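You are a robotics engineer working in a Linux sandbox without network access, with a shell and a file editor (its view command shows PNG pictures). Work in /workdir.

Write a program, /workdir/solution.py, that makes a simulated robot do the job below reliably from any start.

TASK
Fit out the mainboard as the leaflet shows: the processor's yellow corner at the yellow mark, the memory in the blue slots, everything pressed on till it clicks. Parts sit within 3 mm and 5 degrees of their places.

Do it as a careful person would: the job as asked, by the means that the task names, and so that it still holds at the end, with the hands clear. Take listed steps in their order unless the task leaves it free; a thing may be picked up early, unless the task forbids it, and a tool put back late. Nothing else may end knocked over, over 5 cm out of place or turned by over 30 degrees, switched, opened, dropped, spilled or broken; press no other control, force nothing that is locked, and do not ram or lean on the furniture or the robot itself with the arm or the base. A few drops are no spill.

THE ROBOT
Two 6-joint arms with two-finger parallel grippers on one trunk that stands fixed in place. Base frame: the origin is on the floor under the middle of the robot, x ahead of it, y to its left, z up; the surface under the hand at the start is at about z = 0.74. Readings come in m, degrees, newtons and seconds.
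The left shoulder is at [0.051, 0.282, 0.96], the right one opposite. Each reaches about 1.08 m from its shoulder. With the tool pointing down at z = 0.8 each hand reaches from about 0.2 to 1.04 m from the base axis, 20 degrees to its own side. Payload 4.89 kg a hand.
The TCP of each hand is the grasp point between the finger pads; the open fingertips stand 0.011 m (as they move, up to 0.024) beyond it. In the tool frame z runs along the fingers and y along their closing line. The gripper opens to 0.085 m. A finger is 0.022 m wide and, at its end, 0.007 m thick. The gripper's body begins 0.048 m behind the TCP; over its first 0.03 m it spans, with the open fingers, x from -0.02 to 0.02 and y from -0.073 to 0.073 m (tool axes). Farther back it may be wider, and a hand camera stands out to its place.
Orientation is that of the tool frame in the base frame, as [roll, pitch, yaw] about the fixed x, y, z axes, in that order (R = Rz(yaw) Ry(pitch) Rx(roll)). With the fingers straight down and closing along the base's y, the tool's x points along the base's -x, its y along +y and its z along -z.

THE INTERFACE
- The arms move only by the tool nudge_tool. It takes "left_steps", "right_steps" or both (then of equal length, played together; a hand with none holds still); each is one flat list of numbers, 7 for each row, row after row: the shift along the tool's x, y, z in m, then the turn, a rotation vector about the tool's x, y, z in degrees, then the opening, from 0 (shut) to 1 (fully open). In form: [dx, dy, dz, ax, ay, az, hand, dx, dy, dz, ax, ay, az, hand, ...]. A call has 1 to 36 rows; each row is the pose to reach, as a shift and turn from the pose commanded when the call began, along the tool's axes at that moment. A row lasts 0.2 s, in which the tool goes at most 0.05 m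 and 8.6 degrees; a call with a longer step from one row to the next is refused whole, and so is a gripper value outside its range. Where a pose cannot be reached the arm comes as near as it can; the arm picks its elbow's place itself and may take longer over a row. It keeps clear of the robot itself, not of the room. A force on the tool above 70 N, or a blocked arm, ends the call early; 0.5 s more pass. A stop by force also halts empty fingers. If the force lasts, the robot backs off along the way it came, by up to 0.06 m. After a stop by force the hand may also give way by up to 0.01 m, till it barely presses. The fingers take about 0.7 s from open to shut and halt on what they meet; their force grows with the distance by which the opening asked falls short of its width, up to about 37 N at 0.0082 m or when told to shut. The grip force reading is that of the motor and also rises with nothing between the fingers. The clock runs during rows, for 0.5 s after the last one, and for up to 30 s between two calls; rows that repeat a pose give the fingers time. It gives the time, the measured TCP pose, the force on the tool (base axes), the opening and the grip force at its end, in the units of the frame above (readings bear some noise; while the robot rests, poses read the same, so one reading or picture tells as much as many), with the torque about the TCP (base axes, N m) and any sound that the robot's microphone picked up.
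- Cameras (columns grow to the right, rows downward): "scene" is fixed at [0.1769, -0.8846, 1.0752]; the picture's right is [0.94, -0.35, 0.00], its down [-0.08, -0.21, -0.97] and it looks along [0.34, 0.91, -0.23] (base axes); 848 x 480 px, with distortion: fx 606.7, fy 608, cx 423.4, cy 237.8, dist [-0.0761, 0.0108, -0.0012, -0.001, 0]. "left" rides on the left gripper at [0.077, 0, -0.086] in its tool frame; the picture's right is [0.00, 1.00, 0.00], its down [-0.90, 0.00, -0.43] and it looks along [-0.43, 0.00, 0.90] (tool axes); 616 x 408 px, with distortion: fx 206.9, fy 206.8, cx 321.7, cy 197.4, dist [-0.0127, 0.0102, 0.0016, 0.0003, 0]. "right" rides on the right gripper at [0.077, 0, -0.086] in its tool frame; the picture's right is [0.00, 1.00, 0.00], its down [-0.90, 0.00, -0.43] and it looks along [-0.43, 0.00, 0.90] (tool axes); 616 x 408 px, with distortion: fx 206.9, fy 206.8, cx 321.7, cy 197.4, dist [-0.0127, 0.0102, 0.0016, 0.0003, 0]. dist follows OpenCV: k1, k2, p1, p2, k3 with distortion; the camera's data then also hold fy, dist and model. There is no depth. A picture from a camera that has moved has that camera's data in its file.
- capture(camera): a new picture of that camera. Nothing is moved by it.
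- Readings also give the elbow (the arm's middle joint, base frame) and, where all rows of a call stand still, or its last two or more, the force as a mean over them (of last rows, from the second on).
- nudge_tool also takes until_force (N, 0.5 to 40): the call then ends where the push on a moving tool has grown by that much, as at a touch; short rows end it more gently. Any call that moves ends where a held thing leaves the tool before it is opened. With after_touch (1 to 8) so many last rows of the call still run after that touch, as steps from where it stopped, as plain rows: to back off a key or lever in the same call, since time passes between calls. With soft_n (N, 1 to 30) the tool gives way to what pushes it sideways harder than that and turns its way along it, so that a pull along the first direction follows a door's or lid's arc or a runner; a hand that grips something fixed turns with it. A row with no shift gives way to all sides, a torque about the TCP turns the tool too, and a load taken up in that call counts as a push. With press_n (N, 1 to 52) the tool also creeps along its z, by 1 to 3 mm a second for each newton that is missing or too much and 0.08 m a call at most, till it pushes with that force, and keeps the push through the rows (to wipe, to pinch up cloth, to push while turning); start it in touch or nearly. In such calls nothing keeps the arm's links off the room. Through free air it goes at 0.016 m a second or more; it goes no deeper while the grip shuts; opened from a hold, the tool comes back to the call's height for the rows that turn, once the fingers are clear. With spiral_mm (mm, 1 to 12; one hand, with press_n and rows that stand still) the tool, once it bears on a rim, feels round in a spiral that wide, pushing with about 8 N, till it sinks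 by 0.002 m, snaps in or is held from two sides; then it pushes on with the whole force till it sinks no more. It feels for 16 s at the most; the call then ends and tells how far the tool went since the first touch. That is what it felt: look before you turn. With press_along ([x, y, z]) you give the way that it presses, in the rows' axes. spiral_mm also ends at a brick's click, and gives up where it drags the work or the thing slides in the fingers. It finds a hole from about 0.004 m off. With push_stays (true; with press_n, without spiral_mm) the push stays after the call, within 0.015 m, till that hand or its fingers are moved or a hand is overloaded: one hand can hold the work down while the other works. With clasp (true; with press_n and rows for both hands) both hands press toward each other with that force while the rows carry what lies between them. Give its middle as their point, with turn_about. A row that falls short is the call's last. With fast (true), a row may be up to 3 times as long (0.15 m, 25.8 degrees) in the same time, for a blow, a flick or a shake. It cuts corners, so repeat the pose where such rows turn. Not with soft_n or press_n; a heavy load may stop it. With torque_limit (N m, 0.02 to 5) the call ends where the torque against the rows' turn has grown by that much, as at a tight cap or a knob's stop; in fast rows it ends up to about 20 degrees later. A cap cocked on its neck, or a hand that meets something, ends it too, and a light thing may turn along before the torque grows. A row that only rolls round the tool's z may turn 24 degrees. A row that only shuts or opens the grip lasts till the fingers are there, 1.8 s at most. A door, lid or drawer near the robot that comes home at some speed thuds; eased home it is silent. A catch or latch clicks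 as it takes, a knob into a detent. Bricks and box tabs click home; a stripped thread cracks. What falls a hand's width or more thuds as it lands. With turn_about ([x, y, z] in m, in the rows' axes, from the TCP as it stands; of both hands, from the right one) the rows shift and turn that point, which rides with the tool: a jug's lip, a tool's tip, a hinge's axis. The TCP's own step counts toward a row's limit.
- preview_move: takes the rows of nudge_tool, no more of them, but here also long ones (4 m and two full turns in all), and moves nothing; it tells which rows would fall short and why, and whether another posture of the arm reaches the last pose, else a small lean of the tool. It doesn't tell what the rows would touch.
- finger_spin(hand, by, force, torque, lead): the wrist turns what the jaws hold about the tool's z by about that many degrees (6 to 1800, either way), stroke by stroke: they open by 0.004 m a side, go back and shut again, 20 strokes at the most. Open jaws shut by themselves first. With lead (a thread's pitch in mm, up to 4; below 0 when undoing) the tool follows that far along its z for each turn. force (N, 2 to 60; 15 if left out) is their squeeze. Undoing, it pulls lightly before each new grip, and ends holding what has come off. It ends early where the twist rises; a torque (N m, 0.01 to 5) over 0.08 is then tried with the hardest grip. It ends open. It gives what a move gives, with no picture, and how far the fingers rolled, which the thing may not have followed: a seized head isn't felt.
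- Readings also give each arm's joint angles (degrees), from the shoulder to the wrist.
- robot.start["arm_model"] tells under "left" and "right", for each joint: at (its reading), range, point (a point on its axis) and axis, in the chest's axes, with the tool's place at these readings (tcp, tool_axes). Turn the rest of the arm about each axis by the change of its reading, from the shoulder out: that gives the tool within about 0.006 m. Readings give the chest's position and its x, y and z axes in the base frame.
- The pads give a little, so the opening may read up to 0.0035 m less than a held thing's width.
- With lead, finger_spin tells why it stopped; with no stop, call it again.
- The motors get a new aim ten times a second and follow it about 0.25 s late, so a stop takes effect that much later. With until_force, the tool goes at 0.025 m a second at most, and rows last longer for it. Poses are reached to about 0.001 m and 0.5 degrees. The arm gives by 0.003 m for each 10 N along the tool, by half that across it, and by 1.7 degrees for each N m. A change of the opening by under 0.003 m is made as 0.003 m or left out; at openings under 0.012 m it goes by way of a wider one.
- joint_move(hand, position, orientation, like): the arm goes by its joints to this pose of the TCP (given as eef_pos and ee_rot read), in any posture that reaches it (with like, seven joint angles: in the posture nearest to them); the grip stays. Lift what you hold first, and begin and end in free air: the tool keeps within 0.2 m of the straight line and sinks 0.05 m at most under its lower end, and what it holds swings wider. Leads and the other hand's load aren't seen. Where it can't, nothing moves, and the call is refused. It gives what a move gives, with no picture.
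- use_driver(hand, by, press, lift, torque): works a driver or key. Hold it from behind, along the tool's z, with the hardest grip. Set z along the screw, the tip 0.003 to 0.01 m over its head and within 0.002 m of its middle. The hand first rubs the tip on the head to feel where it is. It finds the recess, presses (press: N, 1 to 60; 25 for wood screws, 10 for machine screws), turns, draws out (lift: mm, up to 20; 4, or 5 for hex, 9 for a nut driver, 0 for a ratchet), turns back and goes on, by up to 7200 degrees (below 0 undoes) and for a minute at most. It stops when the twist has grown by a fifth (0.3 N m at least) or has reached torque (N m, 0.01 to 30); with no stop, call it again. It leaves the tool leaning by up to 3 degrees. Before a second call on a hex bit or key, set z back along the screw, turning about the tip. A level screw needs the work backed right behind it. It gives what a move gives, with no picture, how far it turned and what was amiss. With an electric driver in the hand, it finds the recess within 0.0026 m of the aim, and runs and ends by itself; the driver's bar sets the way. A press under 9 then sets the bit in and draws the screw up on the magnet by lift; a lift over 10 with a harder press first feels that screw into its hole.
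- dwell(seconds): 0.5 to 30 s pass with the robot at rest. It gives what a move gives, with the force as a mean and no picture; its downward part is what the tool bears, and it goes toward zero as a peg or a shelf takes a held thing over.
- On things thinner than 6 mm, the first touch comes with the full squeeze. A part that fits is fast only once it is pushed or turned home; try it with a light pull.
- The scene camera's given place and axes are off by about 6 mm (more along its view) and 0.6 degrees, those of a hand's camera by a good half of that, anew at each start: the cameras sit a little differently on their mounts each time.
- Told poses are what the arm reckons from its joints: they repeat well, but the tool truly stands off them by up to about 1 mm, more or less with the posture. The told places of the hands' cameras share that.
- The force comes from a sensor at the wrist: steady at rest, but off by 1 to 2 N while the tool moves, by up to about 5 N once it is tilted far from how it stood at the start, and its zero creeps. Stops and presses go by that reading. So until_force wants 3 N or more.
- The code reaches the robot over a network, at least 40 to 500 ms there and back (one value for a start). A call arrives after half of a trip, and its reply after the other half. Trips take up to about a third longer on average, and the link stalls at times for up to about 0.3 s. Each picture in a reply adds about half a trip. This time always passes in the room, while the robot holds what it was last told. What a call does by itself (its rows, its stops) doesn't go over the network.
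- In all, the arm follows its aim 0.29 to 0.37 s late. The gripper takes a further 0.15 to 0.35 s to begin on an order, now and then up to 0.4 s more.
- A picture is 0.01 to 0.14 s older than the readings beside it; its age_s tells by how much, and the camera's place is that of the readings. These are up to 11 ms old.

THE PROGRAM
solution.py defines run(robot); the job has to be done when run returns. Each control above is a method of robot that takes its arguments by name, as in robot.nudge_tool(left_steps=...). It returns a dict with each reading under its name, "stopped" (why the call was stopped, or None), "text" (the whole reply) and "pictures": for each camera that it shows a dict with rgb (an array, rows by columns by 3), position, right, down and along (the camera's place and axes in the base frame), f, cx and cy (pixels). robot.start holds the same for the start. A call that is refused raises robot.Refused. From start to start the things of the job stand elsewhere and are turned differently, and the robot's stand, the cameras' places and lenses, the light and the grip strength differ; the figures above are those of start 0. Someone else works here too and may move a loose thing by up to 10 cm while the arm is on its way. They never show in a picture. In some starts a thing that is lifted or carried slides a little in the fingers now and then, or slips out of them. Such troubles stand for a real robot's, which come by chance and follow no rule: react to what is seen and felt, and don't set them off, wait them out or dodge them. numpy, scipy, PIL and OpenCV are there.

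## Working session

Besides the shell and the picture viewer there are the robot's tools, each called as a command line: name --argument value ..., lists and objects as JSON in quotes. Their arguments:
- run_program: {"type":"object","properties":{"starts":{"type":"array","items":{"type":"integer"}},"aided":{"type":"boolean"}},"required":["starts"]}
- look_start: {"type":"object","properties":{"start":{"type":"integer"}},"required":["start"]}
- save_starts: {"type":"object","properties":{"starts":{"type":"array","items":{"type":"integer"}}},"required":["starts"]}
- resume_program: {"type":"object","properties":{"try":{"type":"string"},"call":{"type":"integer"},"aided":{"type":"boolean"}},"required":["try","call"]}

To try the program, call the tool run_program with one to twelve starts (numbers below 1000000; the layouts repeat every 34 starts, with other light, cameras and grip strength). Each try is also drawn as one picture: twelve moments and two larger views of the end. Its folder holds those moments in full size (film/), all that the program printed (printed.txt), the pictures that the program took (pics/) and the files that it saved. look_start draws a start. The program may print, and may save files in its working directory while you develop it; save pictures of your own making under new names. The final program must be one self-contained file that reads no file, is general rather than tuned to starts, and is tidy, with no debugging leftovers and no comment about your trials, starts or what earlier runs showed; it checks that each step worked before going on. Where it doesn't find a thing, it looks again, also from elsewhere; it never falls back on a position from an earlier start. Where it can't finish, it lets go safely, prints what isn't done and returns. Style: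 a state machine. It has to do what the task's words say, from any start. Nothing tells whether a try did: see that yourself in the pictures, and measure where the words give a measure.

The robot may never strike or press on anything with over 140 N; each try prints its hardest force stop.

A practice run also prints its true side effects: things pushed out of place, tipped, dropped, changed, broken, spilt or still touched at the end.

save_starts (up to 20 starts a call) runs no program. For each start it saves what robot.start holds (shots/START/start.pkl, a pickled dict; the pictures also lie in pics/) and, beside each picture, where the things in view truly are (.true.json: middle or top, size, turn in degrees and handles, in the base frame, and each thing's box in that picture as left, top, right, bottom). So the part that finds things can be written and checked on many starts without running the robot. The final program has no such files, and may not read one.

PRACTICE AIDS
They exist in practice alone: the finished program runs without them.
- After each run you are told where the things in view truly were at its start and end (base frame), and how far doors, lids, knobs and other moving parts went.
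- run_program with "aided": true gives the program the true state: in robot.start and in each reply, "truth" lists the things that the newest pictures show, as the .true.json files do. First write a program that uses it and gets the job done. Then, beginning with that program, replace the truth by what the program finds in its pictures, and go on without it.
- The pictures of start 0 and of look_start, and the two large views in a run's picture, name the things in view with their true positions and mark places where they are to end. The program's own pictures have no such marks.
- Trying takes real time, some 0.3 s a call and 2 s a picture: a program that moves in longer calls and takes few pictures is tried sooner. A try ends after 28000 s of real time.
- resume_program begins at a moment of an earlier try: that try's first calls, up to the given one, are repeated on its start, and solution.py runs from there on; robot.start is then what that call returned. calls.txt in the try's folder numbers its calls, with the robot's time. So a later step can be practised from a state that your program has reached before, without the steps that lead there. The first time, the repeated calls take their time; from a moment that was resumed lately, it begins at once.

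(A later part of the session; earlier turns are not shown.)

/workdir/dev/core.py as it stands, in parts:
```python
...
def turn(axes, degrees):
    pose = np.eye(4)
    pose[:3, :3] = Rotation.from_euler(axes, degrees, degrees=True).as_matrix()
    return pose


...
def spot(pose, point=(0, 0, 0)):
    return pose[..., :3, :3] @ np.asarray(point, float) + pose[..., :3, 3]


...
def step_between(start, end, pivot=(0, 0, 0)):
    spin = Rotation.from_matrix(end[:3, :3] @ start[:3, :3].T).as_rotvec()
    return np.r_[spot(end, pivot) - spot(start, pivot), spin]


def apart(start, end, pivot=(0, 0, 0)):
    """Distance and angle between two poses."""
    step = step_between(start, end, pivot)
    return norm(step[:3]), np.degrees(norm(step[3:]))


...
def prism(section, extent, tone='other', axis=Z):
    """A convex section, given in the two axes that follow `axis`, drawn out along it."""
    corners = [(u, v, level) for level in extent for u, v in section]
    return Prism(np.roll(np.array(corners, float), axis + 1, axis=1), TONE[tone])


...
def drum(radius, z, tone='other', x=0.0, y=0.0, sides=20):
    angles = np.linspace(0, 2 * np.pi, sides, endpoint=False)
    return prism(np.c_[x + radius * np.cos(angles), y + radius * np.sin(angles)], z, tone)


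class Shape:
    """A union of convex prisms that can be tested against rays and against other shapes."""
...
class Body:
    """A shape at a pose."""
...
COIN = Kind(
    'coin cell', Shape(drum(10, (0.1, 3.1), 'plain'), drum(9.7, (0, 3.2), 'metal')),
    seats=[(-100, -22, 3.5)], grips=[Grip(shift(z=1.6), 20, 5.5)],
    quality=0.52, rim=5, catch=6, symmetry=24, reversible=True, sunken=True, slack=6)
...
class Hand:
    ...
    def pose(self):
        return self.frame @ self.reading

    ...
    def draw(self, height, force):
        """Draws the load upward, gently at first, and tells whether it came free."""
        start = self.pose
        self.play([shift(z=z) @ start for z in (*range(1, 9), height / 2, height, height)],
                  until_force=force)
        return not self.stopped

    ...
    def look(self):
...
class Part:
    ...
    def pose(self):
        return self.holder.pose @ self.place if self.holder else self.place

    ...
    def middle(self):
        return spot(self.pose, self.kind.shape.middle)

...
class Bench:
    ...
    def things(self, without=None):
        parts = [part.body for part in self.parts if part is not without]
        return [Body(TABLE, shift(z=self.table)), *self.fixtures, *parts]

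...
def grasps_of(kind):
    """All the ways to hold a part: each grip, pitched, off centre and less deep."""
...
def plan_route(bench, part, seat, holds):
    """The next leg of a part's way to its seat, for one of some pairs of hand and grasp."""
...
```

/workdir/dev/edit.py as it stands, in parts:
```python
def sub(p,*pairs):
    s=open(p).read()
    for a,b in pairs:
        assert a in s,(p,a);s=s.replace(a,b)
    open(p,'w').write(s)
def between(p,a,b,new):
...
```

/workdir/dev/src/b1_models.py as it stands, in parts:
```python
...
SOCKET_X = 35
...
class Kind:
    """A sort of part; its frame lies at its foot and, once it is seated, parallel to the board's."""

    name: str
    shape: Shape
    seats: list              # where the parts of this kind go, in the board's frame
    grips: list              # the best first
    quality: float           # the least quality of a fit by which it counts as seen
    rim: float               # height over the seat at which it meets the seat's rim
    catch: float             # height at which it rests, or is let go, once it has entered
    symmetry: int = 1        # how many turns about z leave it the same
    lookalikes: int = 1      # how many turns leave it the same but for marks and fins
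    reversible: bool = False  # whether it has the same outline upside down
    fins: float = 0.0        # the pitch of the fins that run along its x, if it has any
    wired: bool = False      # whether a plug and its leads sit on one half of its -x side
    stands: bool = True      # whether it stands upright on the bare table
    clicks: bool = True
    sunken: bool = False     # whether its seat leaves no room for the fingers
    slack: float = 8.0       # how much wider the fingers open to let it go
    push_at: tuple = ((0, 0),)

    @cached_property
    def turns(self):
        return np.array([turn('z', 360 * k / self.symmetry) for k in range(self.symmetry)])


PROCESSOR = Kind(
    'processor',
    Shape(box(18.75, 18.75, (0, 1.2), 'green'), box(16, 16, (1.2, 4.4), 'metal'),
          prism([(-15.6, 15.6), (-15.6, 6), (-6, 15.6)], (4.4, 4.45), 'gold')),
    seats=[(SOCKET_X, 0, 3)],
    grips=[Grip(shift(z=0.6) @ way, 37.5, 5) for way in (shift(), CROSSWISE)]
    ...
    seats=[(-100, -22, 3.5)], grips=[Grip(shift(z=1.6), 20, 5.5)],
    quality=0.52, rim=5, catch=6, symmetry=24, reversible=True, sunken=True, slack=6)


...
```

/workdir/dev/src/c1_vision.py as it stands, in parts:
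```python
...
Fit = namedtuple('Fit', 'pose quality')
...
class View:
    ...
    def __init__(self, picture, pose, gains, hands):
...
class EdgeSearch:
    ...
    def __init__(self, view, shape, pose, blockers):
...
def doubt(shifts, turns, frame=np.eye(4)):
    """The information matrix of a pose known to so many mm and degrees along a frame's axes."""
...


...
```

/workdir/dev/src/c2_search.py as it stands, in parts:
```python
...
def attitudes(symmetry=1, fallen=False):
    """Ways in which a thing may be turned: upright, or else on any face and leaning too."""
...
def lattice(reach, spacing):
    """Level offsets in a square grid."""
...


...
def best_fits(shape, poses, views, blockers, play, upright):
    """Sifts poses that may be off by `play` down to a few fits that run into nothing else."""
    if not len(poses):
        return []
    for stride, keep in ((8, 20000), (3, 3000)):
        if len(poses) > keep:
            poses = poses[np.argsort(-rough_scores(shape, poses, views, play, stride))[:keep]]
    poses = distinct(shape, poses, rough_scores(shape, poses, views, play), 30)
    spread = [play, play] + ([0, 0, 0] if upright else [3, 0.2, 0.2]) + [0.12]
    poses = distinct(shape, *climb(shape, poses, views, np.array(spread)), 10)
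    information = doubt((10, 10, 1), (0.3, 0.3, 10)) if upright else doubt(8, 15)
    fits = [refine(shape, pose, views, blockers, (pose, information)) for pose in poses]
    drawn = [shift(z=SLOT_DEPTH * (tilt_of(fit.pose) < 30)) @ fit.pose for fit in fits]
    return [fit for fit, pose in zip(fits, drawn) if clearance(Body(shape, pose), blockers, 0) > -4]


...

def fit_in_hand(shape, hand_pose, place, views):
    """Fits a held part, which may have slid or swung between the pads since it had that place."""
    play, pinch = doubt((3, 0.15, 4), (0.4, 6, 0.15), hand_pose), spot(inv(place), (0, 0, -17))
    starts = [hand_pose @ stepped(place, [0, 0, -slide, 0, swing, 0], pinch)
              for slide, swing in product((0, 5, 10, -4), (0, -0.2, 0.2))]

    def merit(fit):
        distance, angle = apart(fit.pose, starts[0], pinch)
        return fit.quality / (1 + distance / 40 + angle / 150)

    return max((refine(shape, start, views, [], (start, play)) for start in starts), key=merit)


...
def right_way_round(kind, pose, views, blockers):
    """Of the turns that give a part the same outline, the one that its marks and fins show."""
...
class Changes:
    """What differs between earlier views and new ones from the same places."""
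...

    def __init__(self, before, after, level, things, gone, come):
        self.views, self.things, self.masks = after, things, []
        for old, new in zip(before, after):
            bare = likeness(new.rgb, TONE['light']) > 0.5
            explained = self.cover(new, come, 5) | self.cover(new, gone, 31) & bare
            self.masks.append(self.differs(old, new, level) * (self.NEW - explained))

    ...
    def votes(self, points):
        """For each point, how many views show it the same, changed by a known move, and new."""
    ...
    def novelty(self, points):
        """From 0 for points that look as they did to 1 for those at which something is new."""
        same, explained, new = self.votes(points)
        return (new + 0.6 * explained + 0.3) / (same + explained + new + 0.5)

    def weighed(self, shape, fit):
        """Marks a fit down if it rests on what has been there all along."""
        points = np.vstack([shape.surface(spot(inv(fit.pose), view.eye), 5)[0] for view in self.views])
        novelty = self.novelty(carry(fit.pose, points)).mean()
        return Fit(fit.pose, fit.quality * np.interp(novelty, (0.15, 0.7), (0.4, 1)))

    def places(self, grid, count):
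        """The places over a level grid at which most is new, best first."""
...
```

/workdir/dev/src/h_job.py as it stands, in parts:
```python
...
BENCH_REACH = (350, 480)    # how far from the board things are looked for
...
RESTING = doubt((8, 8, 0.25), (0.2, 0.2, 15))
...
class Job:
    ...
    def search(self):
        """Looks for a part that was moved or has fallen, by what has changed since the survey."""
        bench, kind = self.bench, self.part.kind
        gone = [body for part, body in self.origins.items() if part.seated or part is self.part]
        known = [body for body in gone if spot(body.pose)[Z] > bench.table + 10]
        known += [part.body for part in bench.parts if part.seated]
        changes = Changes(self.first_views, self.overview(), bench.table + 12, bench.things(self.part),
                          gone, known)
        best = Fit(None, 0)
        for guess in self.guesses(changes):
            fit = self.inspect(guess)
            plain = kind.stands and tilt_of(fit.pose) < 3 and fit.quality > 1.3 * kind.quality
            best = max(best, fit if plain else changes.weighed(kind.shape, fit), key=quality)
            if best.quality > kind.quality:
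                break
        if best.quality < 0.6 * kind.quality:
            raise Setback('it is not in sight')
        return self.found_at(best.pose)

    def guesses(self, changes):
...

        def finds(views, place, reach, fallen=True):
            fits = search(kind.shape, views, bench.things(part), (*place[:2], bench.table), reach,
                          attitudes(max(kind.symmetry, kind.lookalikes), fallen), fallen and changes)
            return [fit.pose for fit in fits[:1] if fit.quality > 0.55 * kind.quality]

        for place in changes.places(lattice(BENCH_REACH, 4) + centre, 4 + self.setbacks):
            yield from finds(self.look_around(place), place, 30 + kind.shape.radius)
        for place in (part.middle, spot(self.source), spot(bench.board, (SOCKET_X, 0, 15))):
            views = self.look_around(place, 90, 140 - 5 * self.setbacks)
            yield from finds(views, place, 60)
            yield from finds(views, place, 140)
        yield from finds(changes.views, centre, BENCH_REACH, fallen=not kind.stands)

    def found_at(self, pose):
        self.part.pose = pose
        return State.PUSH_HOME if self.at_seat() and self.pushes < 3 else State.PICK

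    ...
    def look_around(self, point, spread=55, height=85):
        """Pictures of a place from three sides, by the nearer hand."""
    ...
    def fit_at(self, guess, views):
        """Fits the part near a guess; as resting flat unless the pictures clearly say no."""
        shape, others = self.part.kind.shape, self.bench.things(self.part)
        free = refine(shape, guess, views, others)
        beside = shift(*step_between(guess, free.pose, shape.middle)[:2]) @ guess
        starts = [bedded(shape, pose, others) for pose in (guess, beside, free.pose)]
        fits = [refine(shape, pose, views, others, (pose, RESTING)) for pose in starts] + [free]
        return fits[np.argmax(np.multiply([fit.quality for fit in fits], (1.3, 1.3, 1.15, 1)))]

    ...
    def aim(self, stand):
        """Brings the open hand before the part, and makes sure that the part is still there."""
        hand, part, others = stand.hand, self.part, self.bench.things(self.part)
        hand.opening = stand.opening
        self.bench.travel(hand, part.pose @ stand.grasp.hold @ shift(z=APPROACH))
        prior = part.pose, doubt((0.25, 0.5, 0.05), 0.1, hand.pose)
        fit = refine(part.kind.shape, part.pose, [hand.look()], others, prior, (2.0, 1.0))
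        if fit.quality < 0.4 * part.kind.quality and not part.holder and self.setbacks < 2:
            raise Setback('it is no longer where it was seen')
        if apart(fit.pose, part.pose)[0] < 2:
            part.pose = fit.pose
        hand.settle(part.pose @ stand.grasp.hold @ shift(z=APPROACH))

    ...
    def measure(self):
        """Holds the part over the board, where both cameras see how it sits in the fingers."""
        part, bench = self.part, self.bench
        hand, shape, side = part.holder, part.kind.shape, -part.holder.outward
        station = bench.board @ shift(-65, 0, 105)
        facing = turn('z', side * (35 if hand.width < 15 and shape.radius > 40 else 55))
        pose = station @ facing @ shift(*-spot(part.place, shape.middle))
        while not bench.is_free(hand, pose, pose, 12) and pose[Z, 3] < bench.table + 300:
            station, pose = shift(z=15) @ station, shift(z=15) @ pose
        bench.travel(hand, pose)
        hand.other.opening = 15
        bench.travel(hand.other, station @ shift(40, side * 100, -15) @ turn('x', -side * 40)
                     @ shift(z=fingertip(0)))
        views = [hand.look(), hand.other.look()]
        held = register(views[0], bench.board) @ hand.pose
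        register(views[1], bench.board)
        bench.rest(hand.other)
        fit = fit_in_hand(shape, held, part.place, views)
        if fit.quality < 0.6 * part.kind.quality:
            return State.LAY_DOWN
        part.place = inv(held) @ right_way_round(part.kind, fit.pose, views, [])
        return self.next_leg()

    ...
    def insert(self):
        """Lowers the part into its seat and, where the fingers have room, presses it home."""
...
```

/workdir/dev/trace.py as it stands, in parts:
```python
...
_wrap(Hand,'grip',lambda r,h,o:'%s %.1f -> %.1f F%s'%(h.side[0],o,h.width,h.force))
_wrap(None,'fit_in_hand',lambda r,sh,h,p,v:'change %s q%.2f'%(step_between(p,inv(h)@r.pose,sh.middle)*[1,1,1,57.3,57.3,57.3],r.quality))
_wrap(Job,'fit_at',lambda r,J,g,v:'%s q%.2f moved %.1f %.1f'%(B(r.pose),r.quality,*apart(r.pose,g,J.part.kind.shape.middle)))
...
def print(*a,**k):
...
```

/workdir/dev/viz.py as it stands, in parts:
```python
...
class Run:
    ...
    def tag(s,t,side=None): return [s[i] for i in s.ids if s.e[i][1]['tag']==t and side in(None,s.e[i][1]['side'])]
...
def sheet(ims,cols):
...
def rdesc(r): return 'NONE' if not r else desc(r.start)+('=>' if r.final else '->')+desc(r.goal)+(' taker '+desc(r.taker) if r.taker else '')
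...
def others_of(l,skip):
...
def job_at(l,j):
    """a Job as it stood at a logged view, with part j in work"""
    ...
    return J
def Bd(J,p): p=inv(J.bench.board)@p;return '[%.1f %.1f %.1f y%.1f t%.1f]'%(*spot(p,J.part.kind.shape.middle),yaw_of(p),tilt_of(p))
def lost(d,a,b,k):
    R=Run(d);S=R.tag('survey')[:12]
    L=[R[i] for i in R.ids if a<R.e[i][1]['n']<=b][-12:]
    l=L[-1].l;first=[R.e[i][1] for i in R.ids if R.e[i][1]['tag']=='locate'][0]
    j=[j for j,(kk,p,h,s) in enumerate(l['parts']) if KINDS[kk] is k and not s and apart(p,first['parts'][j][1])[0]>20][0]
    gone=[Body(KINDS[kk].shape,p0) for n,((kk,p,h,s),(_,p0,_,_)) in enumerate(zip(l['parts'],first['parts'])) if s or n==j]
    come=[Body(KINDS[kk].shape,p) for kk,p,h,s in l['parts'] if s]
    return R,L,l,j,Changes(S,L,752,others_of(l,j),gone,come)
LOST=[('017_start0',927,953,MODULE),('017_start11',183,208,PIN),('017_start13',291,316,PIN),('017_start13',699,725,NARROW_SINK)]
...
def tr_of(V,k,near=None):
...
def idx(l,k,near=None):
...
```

```bash
cd /workdir/dev; ./rg 018_start49 1198 1260 | head -50; ./rg 018_start55 1424 1500 | head -40; ./py <<'EOF'
ims=[]
for d,n in (('018_start49',1198),('018_start55',1424),('017_start11',None)):
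    R=Run(d)
    if n is None:
        import re
        n=[int(l.split()[0]) for l in open(R.d+'/trace.txt') if '== locate coin' in l][0]
    V=[R[i] for i in R.ids if R.e[i][1]['n']>n][:3]
    c,t=tr_of(V,COIN);print(d,n,spot(inv(V[0].l['board']),c),t['tilt'],t['yaw'])
    ims+=[draw(v,[],c,30,400) for v in V]
sheet(ims,3)
EOF
```

```text
1198 end [-104.0 18.0 2.3 y0.0 t0.0] T [ 0.6 -0.6 -1.1] yaw -2.0 tilt 0.0
1198 == choose security module
1198 == locate coin cell
1205 fit_at [-149.1 -272.4 5.6 y-4.4 t36.9] q0.24 moved 10.9 37.2
1205 end [-150.0 -270.9 -5.6 y0.1 t0.0] T [ 0.5 9.1 -3.8] yaw -27.0 tilt 63.0
1205 == search coin cell
1236 search [11.5 155.8 -11.5 y155.5 t105.0] q0.58
1242 fit_at [11.7 155.7 -12.6 y154.1 t105.3] q0.55 moved 1.1 2.8
1242 weighed 0.55
1242 end [11.5 158.8 -13.4 y-146.4 t74.7] T [-163.8 -418.1 5.2] yaw -27.0 tilt 63.0
1242 == pick coin cell
1242 plan_route l(w20.0 o33 y-87 t0 c2.0+0.0)->-
1245 refine [11.8 159.4 -13.4 y-86.4 t74.7] q0.18 moved 0.7 0.0
1245 !! Setback('it is no longer where it was seen') ['[11.5 158.0 50.1 y-86.3 t0.8]', '[-189.0 -541.3 242.0 y0.1 t0.2]']
1245 end [11.5 158.8 -13.4 y-86.4 t74.7] T [-163.8 -418.1 5.2] yaw -27.0 tilt 63.0
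1246 grip l 33.0 -> 32.8
1247 end [11.5 158.8 -13.4 y-86.4 t74.7] T [-163.8 -418.1 5.2] yaw -27.0 tilt 63.0
1247 == locate coin cell
1253 fit_at [11.6 159.0 -13.3 y-83.7 t75.2] q0.58 moved 0.3 3.1
1253 end [11.6 159.0 -13.3 y-83.7 t75.2] T [-163.9 -418.3 5.1] yaw -27.0 tilt 63.0
1253 == pick coin cell
1253 plan_route l(w20.0 o42 y-86 t3 c0.6+1.3)->-
1256 refine [11.6 159.1 -13.3 y96.2 t75.2] q0.27 moved 0.1 0.0
1260 feel l 45 5N -> False [11.2 157.4 7.4 y-86.0 t2.5] w42.4 c 4
1424 end [-104.0 18.0 2.3 y0.0 t0.0] T [-0. -1.1 -1.5] yaw 0.0 tilt 0.0
1424 == choose security module
1424 == locate coin cell
1432 fit_at [-142.7 -275.4 -5.4 y-4.2 t0.0] q0.17 moved 7.6 4.4
1432 end [-149.3 -271.5 -5.6 y0.1 t0.0] T [-11.9 0.4 -5.2] yaw -3.0 tilt 46.0
1432 == search coin cell
1463 search [8.5 148.7 -11.4 y159.2 t87.0] q0.42
1469 fit_at [8.1 148.9 -10.1 y165.5 t90.1] q0.45 moved 1.3 6.5
1469 weighed 0.42
1475 search [20.7 32.4 35.5 y-172.1 t93.4] q0.31
1481 fit_at [24.1 30.5 35.4 y168.9 t90.1] q0.22 moved 4.0 16.7
1481 weighed 0.19
1487 search nothing
1493 search [3.9 201.6 5.3 y17.3 t98.5] q0.44
1499 fit_at [3.9 202.4 4.8 y26.7 t90.0] q0.34 moved 0.9 13.0
1499 weighed 0.31
018_start49 1198 [-149.61 -261.88   -7.79] 63 -117.0
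018_start55 1424 [-161.18 -271.06   -9.21] 46 -93.0Traceback (most recent call last):
  File "/workdir/dev/_tmp.py", line 7, in <module>
    n=[int(l.split()[0]) for l in open(R.d+'/trace.txt') if '== locate coin' in l][0]
      ~~~~~~~~~~~~~~~~~~~~~~~~~~~~~~~~~~~~~~~~~~~~~~~~~~~~~~~~~~~~~~~~~~~~~~~~~~~~^^^
IndexError: list index out of range
```

View /tmp/m.png

```text
The path /tmp/m.png does not exist. Please provide a valid path.
```

```bash
cd /workdir/dev; grep -l "== locate coin" ../runs/*/trace.txt; ./py <<'EOF'
ims=[]
import re
for d in ('018_start49','018_start55','016_start17','016_start18','016_start11'):
    try: R=Run(d)
    except Exception: continue
    n=[int(l.split()[0]) for l in open(R.d+'/trace.txt') if '== locate coin' in l]
    if not n: continue
    n=n[0]
    V=[R[i] for i in R.ids if R.e[i][1]['n']>n][:3]
    c,t=tr_of(V,COIN);print(d,n,spot(inv(V[0].l['board']),c),t['tilt'],t['yaw'])
    ims+=[draw(v,[],c,30,400) for v in V]
sheet(ims,3)
EOF
```

```text
../runs/013_start10/trace.txt
../runs/013_start2/trace.txt
../runs/013_start24/trace.txt
../runs/013_start3/trace.txt
../runs/013_start7/trace.txt
../runs/013_start8/trace.txt
../runs/014_start10/trace.txt
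../runs/014_start24/trace.txt
../runs/016_start17/trace.txt
../runs/016_start23/trace.txt
../runs/018_start49/trace.txt
../runs/018_start55/trace.txt
../runs/018_start60/trace.txt
../runs/018_start61/trace.txt
../runs/018_start66/trace.txt
018_start49 1198 [-149.61 -261.88   -7.79] 63 -117.0
018_start55 1424 [-161.18 -271.06   -9.21] 46 -93.0
016_start17 439 [-177.16 -262.95  -16.59] 25 -104.0
```

View /tmp/m.png

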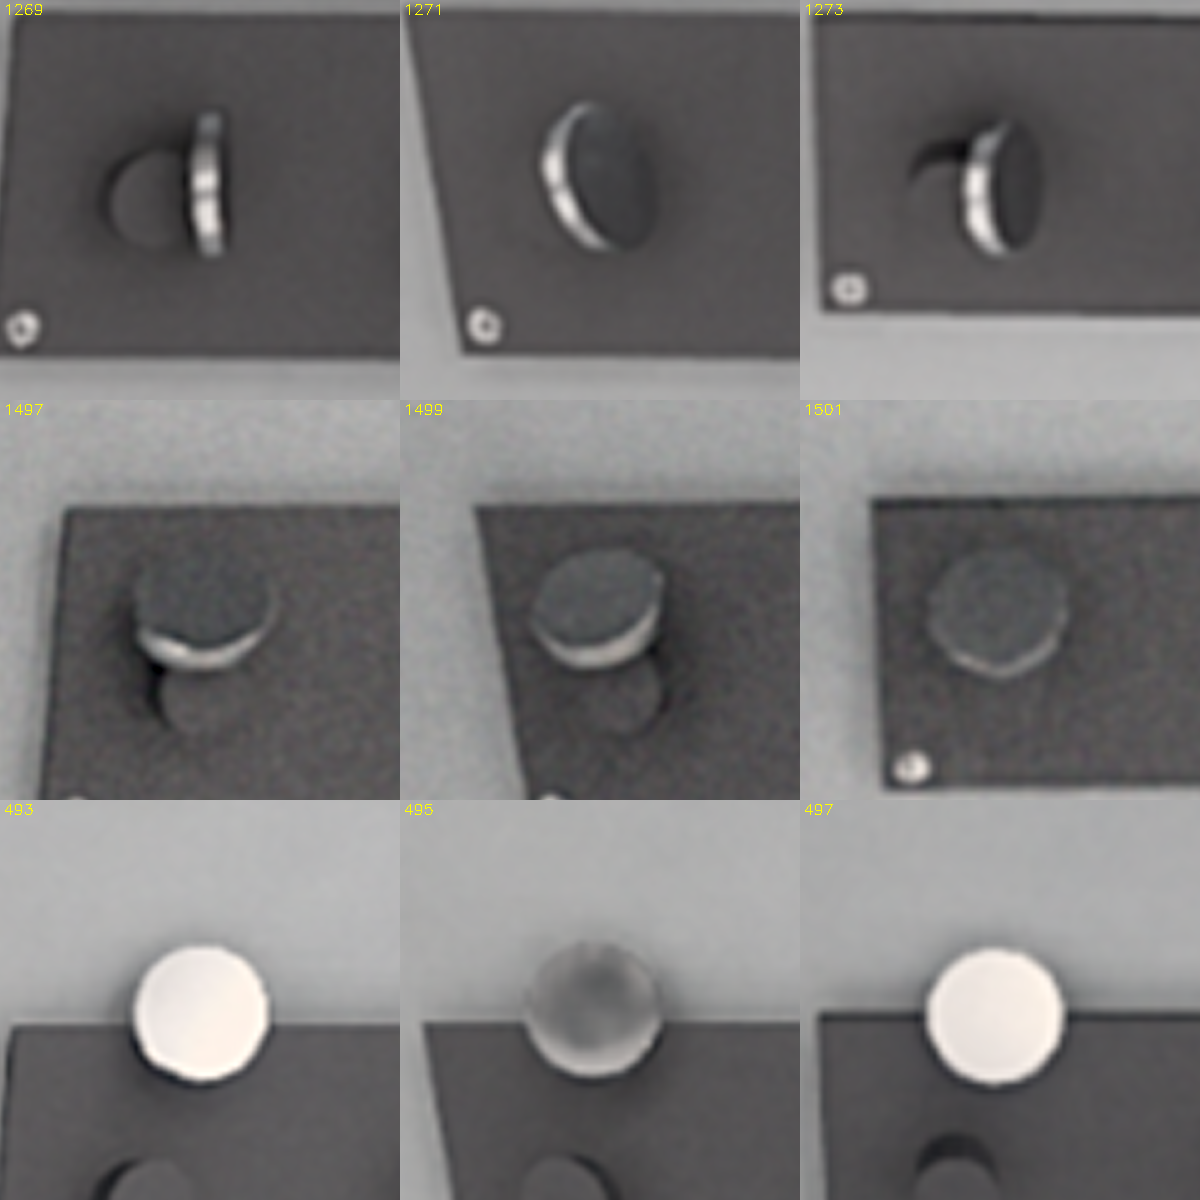

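```bash
cd /workdir/dev; cp -r src /tmp/src_before7; grep -n "refine(" src/*.py *.py | grep -v "^core\|^_tmp" | cut -c1-170; cat edit.py; cat src/e_board.py | head -70
```

```text
src/c1_vision.py:229:def refine(shape, pose, views, blockers, prior=None, blurs=(4.0, 2.0, 1.0)):
src/c2_search.py:69:    fits = [refine(shape, pose, views, blockers, (pose, information)) for pose in poses]
src/c2_search.py:121:    return max((refine(shape, start, views, [], (start, play)) for start in starts), key=merit)
src/h_job.py:228:        free = refine(shape, guess, views, others)
src/h_job.py:231:        fits = [refine(shape, pose, views, others, (pose, RESTING)) for pose in starts] + [free]
src/h_job.py:296:        fit = refine(part.kind.shape, part.pose, [hand.look()], others, prior, (2.0, 1.0))
src/h_job.py:456:        distance, angle = apart(refine(kind.shape, seat, [view], others, (seat, RESTING)).pose, seat)
ev2.py:17:        t=time.time();f=refine(k.shape,start,vs,bl)
def sub(p,*pairs):
    s=open(p).read()
    for a,b in pairs:
        assert a in s,(p,a);s=s.replace(a,b)
    open(p,'w').write(s)
def between(p,a,b,new):
    s=open(p).read();i=s.index(a);j=s.index(b,i+1) if b else len(s)
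    open(p,'w').write(s[:i]+new+s[j:])
# ------------------------------------------------------------------- the board as a yardstick

def match_fiducials(view, board, play):
    """Pairs the board's fiducials with a view's specks, which may be off by `play`."""
    pixels = view.specks
    found = carry(inv(board), view.on_level(pixels, spot(board)[Z]))[:, :2]
    offsets = (FIDUCIALS[None, :, :2] - found[:, None]).reshape(-1, 2)
    offsets = offsets[norm(offsets, axis=1) < play]
    if len(offsets) < 8:
        return FIDUCIALS[:0], pixels[:0]
    votes = cKDTree(offsets).query_ball_point(offsets, 1.2, return_length=True)
    mapped, rows = found + offsets[votes.argmax()], np.c_[found, np.ones(len(found))]
    for tolerance in (1.6, 1.3, 1.0, 0.9):
        distance, index = cKDTree(FIDUCIALS[:, :2]).query(mapped)
        close = distance < tolerance
        if close.sum() < 8:
            return FIDUCIALS[:0], pixels[:0]
        mapped = rows @ np.linalg.lstsq(rows[close], FIDUCIALS[index[close], :2], rcond=None)[0]
    return FIDUCIALS[index[close]], pixels[close]


def solve(misses, sigmas):
    """The small step, of about the given size, that leaves the least pixel misses."""
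    def residuals(scaled):
        miss = misses(scaled * sigmas).ravel() / 0.3
        return np.r_[miss / (1 + (miss / 2) ** 2) ** 0.25, scaled]

    return least_squares(residuals, np.zeros(len(sigmas))).x * sigmas


def calibrate(views, board):
    """How a camera sits off its given place, and the board's pose, from views of the board."""
    mount = np.eye(4)
    for play in (18, 5):
        pairs = [(view, *match_fiducials(view, board, play)) for view in views]
        pairs = [pair for pair in pairs if len(pair[1]) >= 40]
        if len(pairs) < 3:
            raise Setback('the mainboard is not seen well enough')

        def misses(step):
            change, pose = stepped(np.eye(4), step[:6]), stepped(board, step[6:])
            return np.vstack([view.pixels(carry(inv(view.pose @ change) @ pose, points)) - pixels
                              for view, points, pixels in pairs])

        step = solve(misses, np.array([4, 4, 4, 0.01, 0.01, 0.01, 10, 10, 5, 1e-5, 1e-5, 0.03]))
        change, board = stepped(np.eye(4), step[:6]), levelled(stepped(board, step[6:]))
        mount = mount @ change
        for view in views:
            view.pose = view.pose @ change
    return mount, board


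def register(view, board):
    """Corrects a view's pose by the fiducials that it shows, and tells the correction."""
    points, pixels = match_fiducials(view, board, 5)

    def misses(step):
        return view.pixels(carry(inv(stepped(view.pose, step)) @ board, points)) - pixels

    given = view.pose
    view.pose = stepped(given, solve(misses, np.array([0.7] * 3 + [0.002] * 3)))
    return view.pose @ inv(given)
```

```bash
cd /workdir/dev; python3 - <<'EOF'
from edit import *
sub('src/c1_vision.py',
('''def refine(shape, pose, views, blockers, prior=None, blurs=(4.0, 2.0, 1.0)):
    """Draws a shape's outline onto the pictures' edges; prior is a pose and its information."""
    expected, information = prior or (pose, doubt(8, 15))
''','''UNSURE = doubt(8, 15)


def refine(shape, pose, views, blockers, information=UNSURE, blurs=(4.0, 2.0, 1.0)):
    """Draws a shape's outline onto the pictures' edges, from a pose that is known so well."""
    expected = pose
'''))
sub('src/c2_search.py',
('if upright else doubt(8, 15)','if upright else UNSURE'),
('blockers, (pose, information))','blockers, information)'),
('def fit_in_hand(shape, hand_pose','def fit_in_hand(kind, hand_pose'),
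('refine(shape, start, views, [], (start, play))','refine(*kind.guise(start), views, [], play)'),
('''        distance, angle = apart(fit.pose, starts[0], pinch)
''','''        distance, angle = apart(fit.pose, kind.guise(starts[0])[1], pinch)
'''),
('''def fit_in_hand(''','''def search_part(kind, views, blockers, centre, reach, changes=None):
    """The best fit of a part: upright on the table or, given changes, any way up on anything."""
    ways, fits = attitudes(max(kind.symmetry, kind.lookalikes), fallen=bool(changes)), [Fit(None, 0)]
    for shape in filter(None, (kind.shape, kind.leaning)):
        own = [way for way in ways if kind.guise(way)[0] is shape]
        fits += [fit for fit in own and search(shape, views, blockers, centre, reach, own, changes)
                 if kind.guise(fit.pose)[0] is shape]
    return max(fits, key=quality)


def fit_in_hand('''),
('''    def __init__(self, before, after, level, things, gone, come):
        self.views, self.things, self.masks = after, things, []
''','''    def __init__(self, before, after, level, things, gone, come, origin):
        self.views, self.things, self.origin, self.masks = after, things, origin, []
'''),
('''        """From 0 for points that look as they did to 1 for those at which something is new."""
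        same, explained, new = self.votes(points)
        return (new + 0.6 * explained + 0.3) / (same + explained + new + 0.5)
''','''        """From 0 for points that look as they did to 1 for those at which something is new.

        Close to its origin, a part may have lain askew all along.
        """
        same, explained, new = self.votes(points)
        shape = self.origin.shape
        close = norm(points - spot(self.origin.pose, shape.middle), axis=1) < 45
        return np.maximum((new + 0.6 * explained + 0.3) / (same + explained + new + 0.5), close)
'''))
sub('src/b1_models.py',
('''    push_at: tuple = ((0, 0),)
''','''    push_at: tuple = ((0, 0),)
    leaning: Shape = None    # what is seen of it when it leans steeply and mirrors the ground
'''),
('''for k in range(self.symmetry)])
''','''for k in range(self.symmetry)])

    def guise(self, pose):
        """The shape by which it is recognised in a pose, and that shape's pose."""
        if self.leaning and abs(pose[Z, Z]) < 0.85:
            return self.leaning, pose @ turn('z', np.degrees(np.arctan2(-pose[Z, X], pose[Z, Y])))
        return self.shape, pose
'''),
('''    quality=0.52, rim=5, catch=6, symmetry=24, reversible=True, sunken=True, slack=6)
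''','''    quality=0.48, rim=5, catch=6, symmetry=24, reversible=True, sunken=True, slack=6,
    leaning=Shape(prism([spot(turn('z', angle), (10, 0, 0))[:2] for angle in range(26, 155, 16)],
                        (0.1, 3.1), 'light'), drum(9.8, (0, 3.2), 'plain')))
'''))
sub('src/h_job.py',
('''        free = refine(shape, guess, views, others)
''','''        free = refine(*guise(guess), views, others)
'''),
('''        shape, others = self.part.kind.shape, self.bench.things(self.part)
''','''        shape, guise, others = self.part.kind.shape, self.part.kind.guise, self.bench.things(self.part)
'''),
('refine(shape, pose, views, others, (pose, RESTING))','refine(*guise(pose), views, others, RESTING)'),
('''        prior = part.pose, doubt((0.25, 0.5, 0.05), 0.1, hand.pose)
        fit = refine(part.kind.shape, part.pose, [hand.look()], others, prior, (2.0, 1.0))
''','''        shape, pose = part.kind.guise(part.pose)
        fit = refine(shape, pose, [hand.look()], others, doubt((0.25, 0.5, 0.05), 0.1, hand.pose), (2, 1))
'''),
('''        if apart(fit.pose, part.pose)[0] < 2:
            part.pose = fit.pose
''','''        if apart(fit.pose, pose)[0] < 2:
            part.pose = fit.pose @ inv(pose) @ part.pose
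'''),
('others, (seat, RESTING))','others, RESTING)'),
('fit_in_hand(shape, held','fit_in_hand(part.kind, held'),
('''                          gone, known)
''','''                          gone, known, self.origins[self.part])
'''),
)
between('src/h_job.py','''        def finds(views, place, reach, fallen=True):''','''    def found_at''','''        def finds(views, place, reach, fallen=True):
            fit = search_part(kind, views, bench.things(part), (*place[:2], bench.table), reach,
                              fallen and changes)
            return [fit.pose] * int(fit.quality > 0.55 * kind.quality)

        hints = list(changes.places(lattice(BENCH_REACH, 4) + centre, 4 + self.setbacks))
        hints.insert(1 if self.tried else 0, part.middle)
        for place in hints:
            yield from finds(self.look_around(place), place, 30 + kind.shape.radius)
        for place in (part.middle, spot(self.source), spot(bench.board, (SOCKET_X, 0, 15))):
            views = self.look_around(place, 90, 140 - 5 * self.setbacks)
            yield from finds(views, place, 60)
            yield from finds(views, place, 140)
        yield from finds(changes.views, centre, BENCH_REACH, fallen=not kind.stands)

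''')
sub('trace.py',("lambda r,sh,h,p,v:'change %s q%.2f'%(step_between(p,inv(h)@r.pose,sh.middle)","lambda r,k,h,p,v:'change %s q%.2f'%(step_between(inv(h)@k.guise(h@p)[1],inv(h)@r.pose,k.shape.middle)"))
sub('viz.py',("others_of(l,j),gone,come)","others_of(l,j),gone,come,Body(k.shape,first['parts'][j][1]))"))
EOF
./py <<'EOF'
ims=[]
for d in ('018_start49','018_start55','016_start17'):
    R=Run(d)
    n=[int(l.split()[0]) for l in open(R.d+'/trace.txt') if '== locate coin' in l][0]
    V=[R[i] for i in R.ids if R.e[i][1]['n']>n]
    l=V[0].l;j=idx(l,COIN);J=job_at(l,j);oth=J.bench.things(J.part)
    c,t=tr_of(V[:3],COIN);print(d,n,spot(inv(V[0].l['board']),c),t['tilt'],t['yaw'])
    S=R.tag('survey')[:12]
    ch=Changes(S,S,752,oth,[],[],J.part.body)
    t0=time.time();f=search_part(COIN,V[:3],oth,(*J.part.middle[:2],J.bench.table),44,ch)
    g=J.fit_at(f.pose,V[:3])
    print(Bd(J,f.pose),f.quality,Bd(J,g.pose),g.quality,time.time()-t0)
    J.part.pose=g.pose=right_way_round(COIN,g.pose,V[:3],oth) if 0 else g.pose
EOF
```

```text
018_start49 1198 [-149.61 -261.88   -7.79] 63 -117.0
[-152.4 -260.7 -6.7 y-132.1 t64.2] 0.5893274046622143 [-152.1 -260.7 -6.8 y-178.8 t64.2] 0.5436707908327303 3.020822286605835Traceback (most recent call last):
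  File "/workdir/dev/_tmp.py", line 14, in <module>
    J.part.pose=g.pose=right_way_round(COIN,g.pose,V[:3],oth) if 0 else g.pose
                ^^^^^^
AttributeError: can't set attribute
```

```bash
cd /workdir/dev; ./py <<'EOF'
ims=[]
for d in ('018_start49','018_start55','016_start17'):
    R=Run(d)
    n=[int(l.split()[0]) for l in open(R.d+'/trace.txt') if '== locate coin' in l][0]
    V=[R[i] for i in R.ids if R.e[i][1]['n']>n]
    l=V[0].l;j=idx(l,COIN);J=job_at(l,j);oth=J.bench.things(J.part)
    c,t=tr_of(V[:3],COIN);print(d,n,spot(inv(V[0].l['board']),c),t['tilt'],t['yaw'])
    S=R.tag('survey')[:12]
    ch=Changes(S,S,752,oth,[],[],J.part.body)
    g=J.fit_at(J.part.pose,V[:3]);print('  locate',Bd(J,g.pose),g.quality)
    t0=time.time();f=search_part(COIN,V[:3],oth,(*J.part.middle[:2],J.bench.table),44,ch)
    g=J.fit_at(f.pose,V[:3])
    print('  ',Bd(J,f.pose),f.quality,Bd(J,g.pose),g.quality,time.time()-t0)
    J.part.pose=right_way_round(COIN,g.pose,V[:3],oth)
    r=plan_route(J.bench,J.part,J.seat,list(product(J.bench.hands,grasps_of(COIN))));print('  ',rdesc(r))
    ims+=[draw(v,[Body(*COIN.guise(g.pose))],c,22,330) for v in V[:3]]
sheet(ims,3)
EOF
```

```text
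018_start49 1198 [-149.61 -261.88   -7.79] 63 -117.0
  locate [-149.3 -271.5 6.9 y-4.4 t36.9] 0.22312115045953246
   [-152.4 -260.7 -6.7 y-132.1 t64.2] 0.5893274046622143 [-152.1 -260.7 -6.8 y-178.8 t64.2] 0.5436707908327303 2.9374146461486816
   r(w20 o42 y-75 t49 c5.5+3.1)=>r(w20 o26 y-15 t15 c2.1+3.1)
018_start55 1424 [-161.18 -271.06   -9.21] 46 -93.0
  locate [-142.7 -275.4 -3.8 y-4.2 t0.0] 0.14884512204817857
   [-160.3 -271.3 -7.7 y-71.1 t46.8] 0.4860761654023104 [-160.3 -271.3 -7.8 y-72.9 t46.8] 0.48429666701278806 3.358970880508423
   r(w20 o42 y16 t17 c1.2+1.7)=>r(w20 o26 y0 t30 c3.1+1.7)
016_start17 439 [-177.16 -262.95  -16.59] 25 -104.0
  locate [-150.6 -269.9 8.2 y7.3 t17.3] 0.16984537412471587
   [-175.5 -263.7 -13.8 y112.8 t36.6] 0.7203307130549527 [-174.8 -263.6 -15.4 y111.8 t18.7] 0.6685895189817596 2.887071132659912
   r(w20 o42 y-8 t4 c0.8+6.6)=>r(w20 o26 y0 t15 c0.5+6.6)
```

View /tmp/m.png

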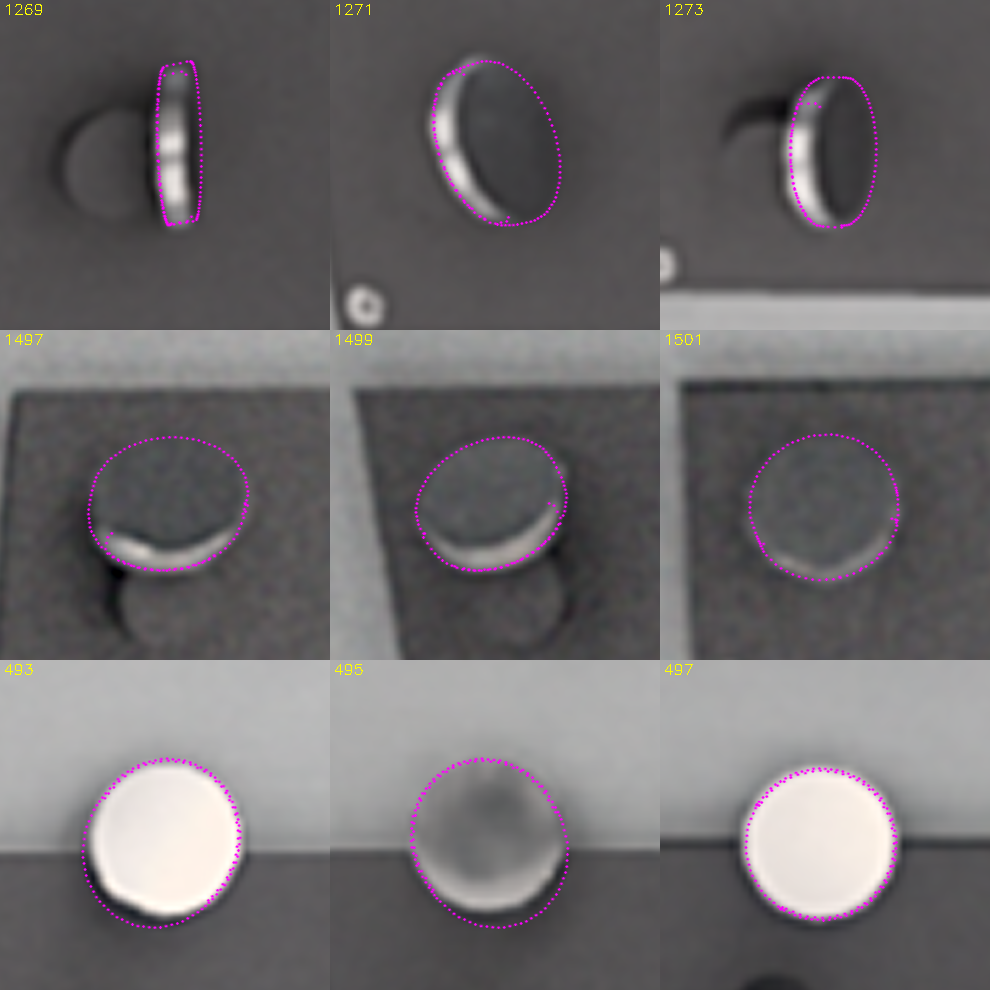

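```bash
cd /workdir/dev; ./rg 016_start17 439 560 | cut -c1-150 | head -70; echo; ./rg 018_start60 1488 1640 "search|weighed" | cut -c1-150 | head -70
```

```text
439 end [-104.0 18.0 2.3 y-0.0 t0.0] T [-0.5 -0.1 -1.9] yaw 0.0 tilt 0.0
439 == choose security module
439 == locate coin cell
446 fit_at [-150.1 -270.0 6.7 y7.3 t17.3] q0.20 moved 12.4 18.8
446 search [-174.5 -263.5 -18.0 y-164.9 t0.0] q0.59
446 !! TypeError("<lambda>() got an unexpected keyword argument 'aloft'") Traceback (most recent call last):
446 end [-149.1 -271.5 -5.6 y0.0 t0.0] T [-28.1 8.5 -12.6] yaw -14.0 tilt 25.0

1488 end [-104.0 18.0 2.3 y0.0 t0.0] T [ 0.6 -0.3 -1.2] yaw 0.0 tilt 0.0
1488 == choose security module
1488 == locate coin cell
1495 fit_at [-150.0 -269.0 -5.3 y2.1 t0.0] q0.87 moved 1.4 2.1
1495 end [-150.0 -269.0 -5.3 y2.1 t0.0] T [ 1.3 -0.4 -1.3] yaw 0.0 tilt 0.0
1495 == pick coin cell
1495 plan_route r(w20.0 o42 y2 t0 c0.0+0.0)=>r(w20.0 o26 y-0 t0 c1.4+0.0)
1497 refine [-150.1 -268.8 -5.3 y-177.9 t0.0] q0.87 moved 0.2 0.0
1498 feel r 45 5N -> False [-149.7 -268.7 14.6 y2.2 t0.1] w42.2 c 7
1499 grip r 0.0 -> 20.1
1500 draw True [-150.2 -268.6 44.4 y2.2 t0.1] w20.1
1500 plan_route r(w20.1 o26 y-0 t0 c1.4+0.0)=>r(w20.1 o26 y-0 t0 c1.4+0.0)
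1500 end [-150.6 -268.7 24.5 y-177.9 t0.0] T [ 1.9 -0.7 -1.1] yaw 0.0 tilt 2.0
1500 == insert coin cell
1501 SABOTAGE [-150.5 -268.7 84.9 y2.2 t0.1]
1502 !! Setback('it slipped out of the fingers') ['[-143.8 370.0 239.1 y0.1 t0.1]', '[-150.5 -268.7 84.9 y2.1 t0.1]']
1502 end [-150.9 -268.8 65.0 y-178.0 t0.1] T [ 5.2 7.4 -74.6] yaw 181.0 tilt 116.0
1503 grip r 5.0 -> 6.1
1504 end [-150.0 -269.0 -5.3 y-177.9 t0.0] T [ 4.3 7.6 -4.3] yaw 181.0 tilt 116.0
1504 == locate coin cell
1510 fit_at [-151.8 -271.5 4.4 y175.7 t33.5] q0.27 moved 9.6 34.1
1510 end [-150.0 -269.0 -5.3 y-177.9 t0.0] T [ 4.3 7.6 -4.3] yaw 181.0 tilt 116.0
1547 fit_at [-30.6 56.0 23.5 y-173.3 t103.9] q0.56 moved 0.2 6.5
1547 end [-30.6 56.0 23.5 y-173.3 t103.9] T [-115.8 -318.7 -31. ] yaw 181.0 tilt 116.0
1547 == pick coin cell
1547 plan_route l(w20.0 o42 y-90 t5 c2.0+1.3)->l(w20.0 o32 y-0 t30 c3.3+1.3)
1550 refine [-30.5 55.6 23.5 y-83.3 t103.9] q0.50 moved 0.4 0.0
1554 feel l 45 5N -> True [-28.3 57.0 54.5 y-89.8 t4.7] w42.5 c 5
1554 !! Setback('the fingers met something on their way') ['[-28.3 57.0 54.5 y-89.8 t4.7]', '[-140.5 -590.7 239.9 y0.3 t0.1]']
1554 end [-30.5 55.6 23.5 y-83.3 t103.9] T [-115.9 -318.3 -31. ] yaw 181.0 tilt 116.0
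1555 grip l 42.5 -> 42.5
1556 end [-30.6 56.0 23.5 y-83.3 t103.9] T [-115.8 -318.7 -31. ] yaw 181.0 tilt 116.0
1556 == locate coin cell
1562 fit_at [-30.4 56.4 23.1 y-67.6 t90.1] q0.42 moved 0.4 18.3
1562 end [-30.6 56.0 23.5 y-83.3 t103.9] T [-115.8 -318.7 -31. ] yaw 181.0 tilt 116.0
1600 fit_at [-30.7 56.7 24.4 y-172.2 t103.2] q0.55 moved 1.1 3.3
1600 end [-30.7 56.7 24.4 y-172.2 t103.2] T [-115.7 -319.4 -31.9] yaw 181.0 tilt 116.0
1600 == pick coin cell
1600 plan_route l(w20.0 o27 y-89 t30 c4.2+2.8)->l(w20.0 o32 y-0 t0 c0.6+2.8)
1602 refine [-30.6 56.6 24.5 y82.8 t103.2] q0.01 moved 0.2 0.0
1606 feel l 45 5N -> True [-34.9 63.9 52.3 y-88.6 t29.6] w26.9 c 5
1606 !! Setback('the fingers met something on their way') ['[-34.9 63.9 52.3 y-88.6 t29.6]', '[-140.5 -590.4 240.4 y0.3 t0.1]']
1606 end [-30.6 56.6 24.5 y82.8 t103.2] T [-115.9 -319.3 -32. ] yaw 181.0 tilt 116.0
1607 grip l 27.0 -> 26.9
1608 end [-30.7 56.7 24.4 y82.8 t103.2] T [-115.7 -319.4 -31.9] yaw 181.0 tilt 116.0
1608 == locate coin cell
1614 fit_at [-33.2 58.1 25.8 y82.1 t108.0] q0.43 moved 3.1 4.9
1614 end [-30.7 56.7 24.4 y82.8 t103.2] T [-115.7 -319.4 -31.9] yaw 181.0 tilt 116.0
```

```bash
cd /workdir/dev; for a in "018_start49 603 800" "018_start55 787 900"; do ./rg $a "search|weighed|== locate|== pick|grip|== slide" | cut -c1-140 | awk '!/ end /||/locate/||(++n%3==0)' | head -42; echo; done
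```

```text
603 == choose narrow heat sink
611 fit_at [58.8 201.4 -16.0 y-0.1 t0.2] q0.40 moved 1.4 0.2
611 plan_route l(w3.4 o25 y-0 t0 c0.0+0.0)=>l(w3.4 o6 y-0 t0 c0.1+0.0)
613 refine [58.8 201.1 -16.0 y-0.1 t0.1] q0.28 moved 0.3 0.0
617 feel l 45 5N -> False [58.4 201.2 31.9 y-0.3 t0.1] w25.2 c 1
619 draw True [58.4 201.1 61.8 y-0.3 t0.1] w3.6
619 plan_route l(w3.6 o7 y-0 t0 c0.1+0.0)=>l(w3.6 o7 y-0 t0 c0.1+0.0)
619 end [58.8 201.0 13.8 y-0.4 t0.1] T [ 0.7 0.5 -1.2] yaw -1.0 tilt 0.0
619 == insert memory stick
620 SABOTAGE [58.1 201.0 121.8 y-0.3 t0.1]
621 !! Setback('it slipped out of the fingers') ['[58.1 201.0 121.8 y-0.3 t0.1]', '[-189.6 -540.9 241.0 y0.5 t0.1]']
629 fit_at [62.8 201.0 -20.6 y-0.0 t0.0] q0.05 moved 6.1 0.2
629 end [58.8 201.4 -16.0 y-0.1 t0.2] T [ 0.6 36.1 -0.4] yaw 0.0 tilt 0.0
667 fit_at [58.1 146.5 -18.1 y-176.1 t90.1] q0.41 moved 0.7 1.6
667 plan_route NONE
671 feel l 36 5N -> True [59.6 159.9 8.6 y-44.7 t15.2] w0.0 c 1
672 rub (array([30., 0.]),) [59.9 159.6 8.5 y-44.7 t15.2] stopped in row 5 (left hand): the force on the tool changed by as much as was aske
672 !! Setback('the fingers could not get around it') ['[59.9 159.6 8.5 y-44.7 t15.2]', '[-189.7 -540.5 240.2 y0.5 t0.2]']
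672 end [88.1 146.7 -18.1 y3.9 t90.1] T [-28.4 -0.6 -0.7] yaw -4.0 tilt 90.0
682 fit_at [85.9 148.5 -18.3 y3.7 t90.0] q0.22 moved 2.8 0.1
720 fit_at [58.3 146.5 -18.4 y-176.2 t90.0] q0.41 moved 0.2 3.3
720 end [58.3 146.5 -18.4 y3.8 t90.0] T [ 1.4 -0.6 -0.4] yaw 4.0 tilt 90.0
720 plan_route NONE
724 feel l 36 5N -> True [57.1 161.7 6.6 y45.5 t0.1] w0.0 c 1
725 rub (array([15., 0.]),) [57.4 161.6 6.6 y45.5 t0.0] stopped in row 5 (left hand): the force on the tool changed by as much as was asked;
725 !! Setback('the fingers could not get around it') ['[57.4 161.6 6.6 y45.5 t0.0]', '[-188.9 -541.2 241.3 y0.5 t0.1]']
727 end [73.3 146.6 -18.4 y3.8 t90.0] T [-13.6 -0.6 -0.4] yaw 4.0 tilt 90.0
735 fit_at [72.2 147.5 -17.9 y3.8 t90.1] q0.28 moved 1.5 0.2
735 plan_route NONE
738 feel l 36 5N -> True [71.2 163.5 6.6 y45.5 t0.1] w0.0 c 1
739 rub (array([-30., 0.]),) [41.3 163.3 7.0 y45.5 t0.1] None
739 !! Setback('the fingers could not get around it') ['[41.3 163.3 7.0 y45.5 t0.1]', '[-188.9 -541.2 241.3 y0.5 t0.1]']
739 end [42.2 147.3 -17.9 y3.8 t90.1] T [15.5 -1.5 -0.9] yaw 4.0 tilt 90.0
749 fit_at [42.4 145.4 -18.3 y3.7 t90.0] q0.28 moved 1.9 0.1
749 plan_route NONE
749 end [42.4 145.4 -18.3 y3.7 t90.0] T [15.3 0.3 -0.6] yaw 4.0 tilt 90.0
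753 feel l 36 5N -> True [41.3 160.3 6.6 y0.5 t0.2] w0.0 c 1
754 rub (array([30., 0.]),) [41.6 160.3 6.6 y0.5 t0.2] stopped in row 5 (left hand): the force on the tool changed by as much as was asked; 
754 !! Setback('the fingers could not get around it') ['[41.6 160.3 6.6 y0.5 t0.2]', '[-188.8 -541.2 241.2 y0.5 t0.1]']
764 fit_at [70.9 147.5 -18.2 y3.7 t90.0] q0.28 moved 2.4 0.1
764 end [70.9 147.5 -18.2 y3.7 t90.0] T [-12.2 -1.6 -0.7] yaw 4.0 tilt 90.0
764 plan_route NONE

787 == choose narrow heat sink
795 fit_at [59.6 200.8 -16.0 y-0.1 t0.1] q0.35 moved 1.0 0.1
795 plan_route l(w3.4 o25 y-0 t0 c0.0+0.0)=>l(w3.4 o6 y0 t0 c0.4+0.0)
797 refine [59.6 200.8 -16.0 y-0.1 t0.1] q0.18 moved 0.0 0.0
798 feel l 45 5N -> False [59.3 200.0 32.0 y0.1 t0.1] w25.5 c 2
800 draw True [59.4 200.1 62.0 y0.1 t0.1] w3.7
800 plan_route l(w3.7 o7 y0 t0 c0.4+0.0)=>l(w3.7 o7 y0 t0 c0.4+0.0)
800 end [59.7 200.9 14.0 y-0.1 t0.1] T [ 0.3 -1. -1.8] yaw 0.0 tilt 1.0
800 == insert memory stick
801 SABOTAGE [59.6 200.5 141.5 y0.1 t0.2]
802 !! Setback('it slipped out of the fingers') ['[59.6 200.5 141.5 y0.1 t0.2]', '[-142.4 -490.4 241.4 y-0.0 t0.3]']
810 fit_at [63.4 200.7 -20.9 y0.0 t0.0] q0.07 moved 6.2 0.1
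810 end [59.6 200.8 -16.0 y-0.1 t0.1] T [ 0.4 35.1 -0.8] yaw 0.0 tilt 0.0
848 fit_at [60.6 137.7 -7.9 y179.8 t111.7] q0.50 moved 0.4 0.1
848 plan_route NONE
852 feel l 36 5N -> True [60.2 152.2 12.4 y-0.0 t0.1] w0.0 c 2
853 rub (array([26., 15.]),) [85.9 167.4 13.0 y0.1 t0.1] None
853 !! Setback('the fingers could not get around it') ['[85.9 167.4 13.0 y0.1 t0.1]', '[-142.4 -491.7 239.8 y0.1 t0.3]']
853 end [86.6 152.7 -7.9 y-0.2 t111.7] T [-24.6 -16.4 -0.6] yaw 180.0 tilt 109.0
863 fit_at [85.6 159.4 -11.6 y-0.0 t97.5] q0.01 moved 7.8 14.2
```

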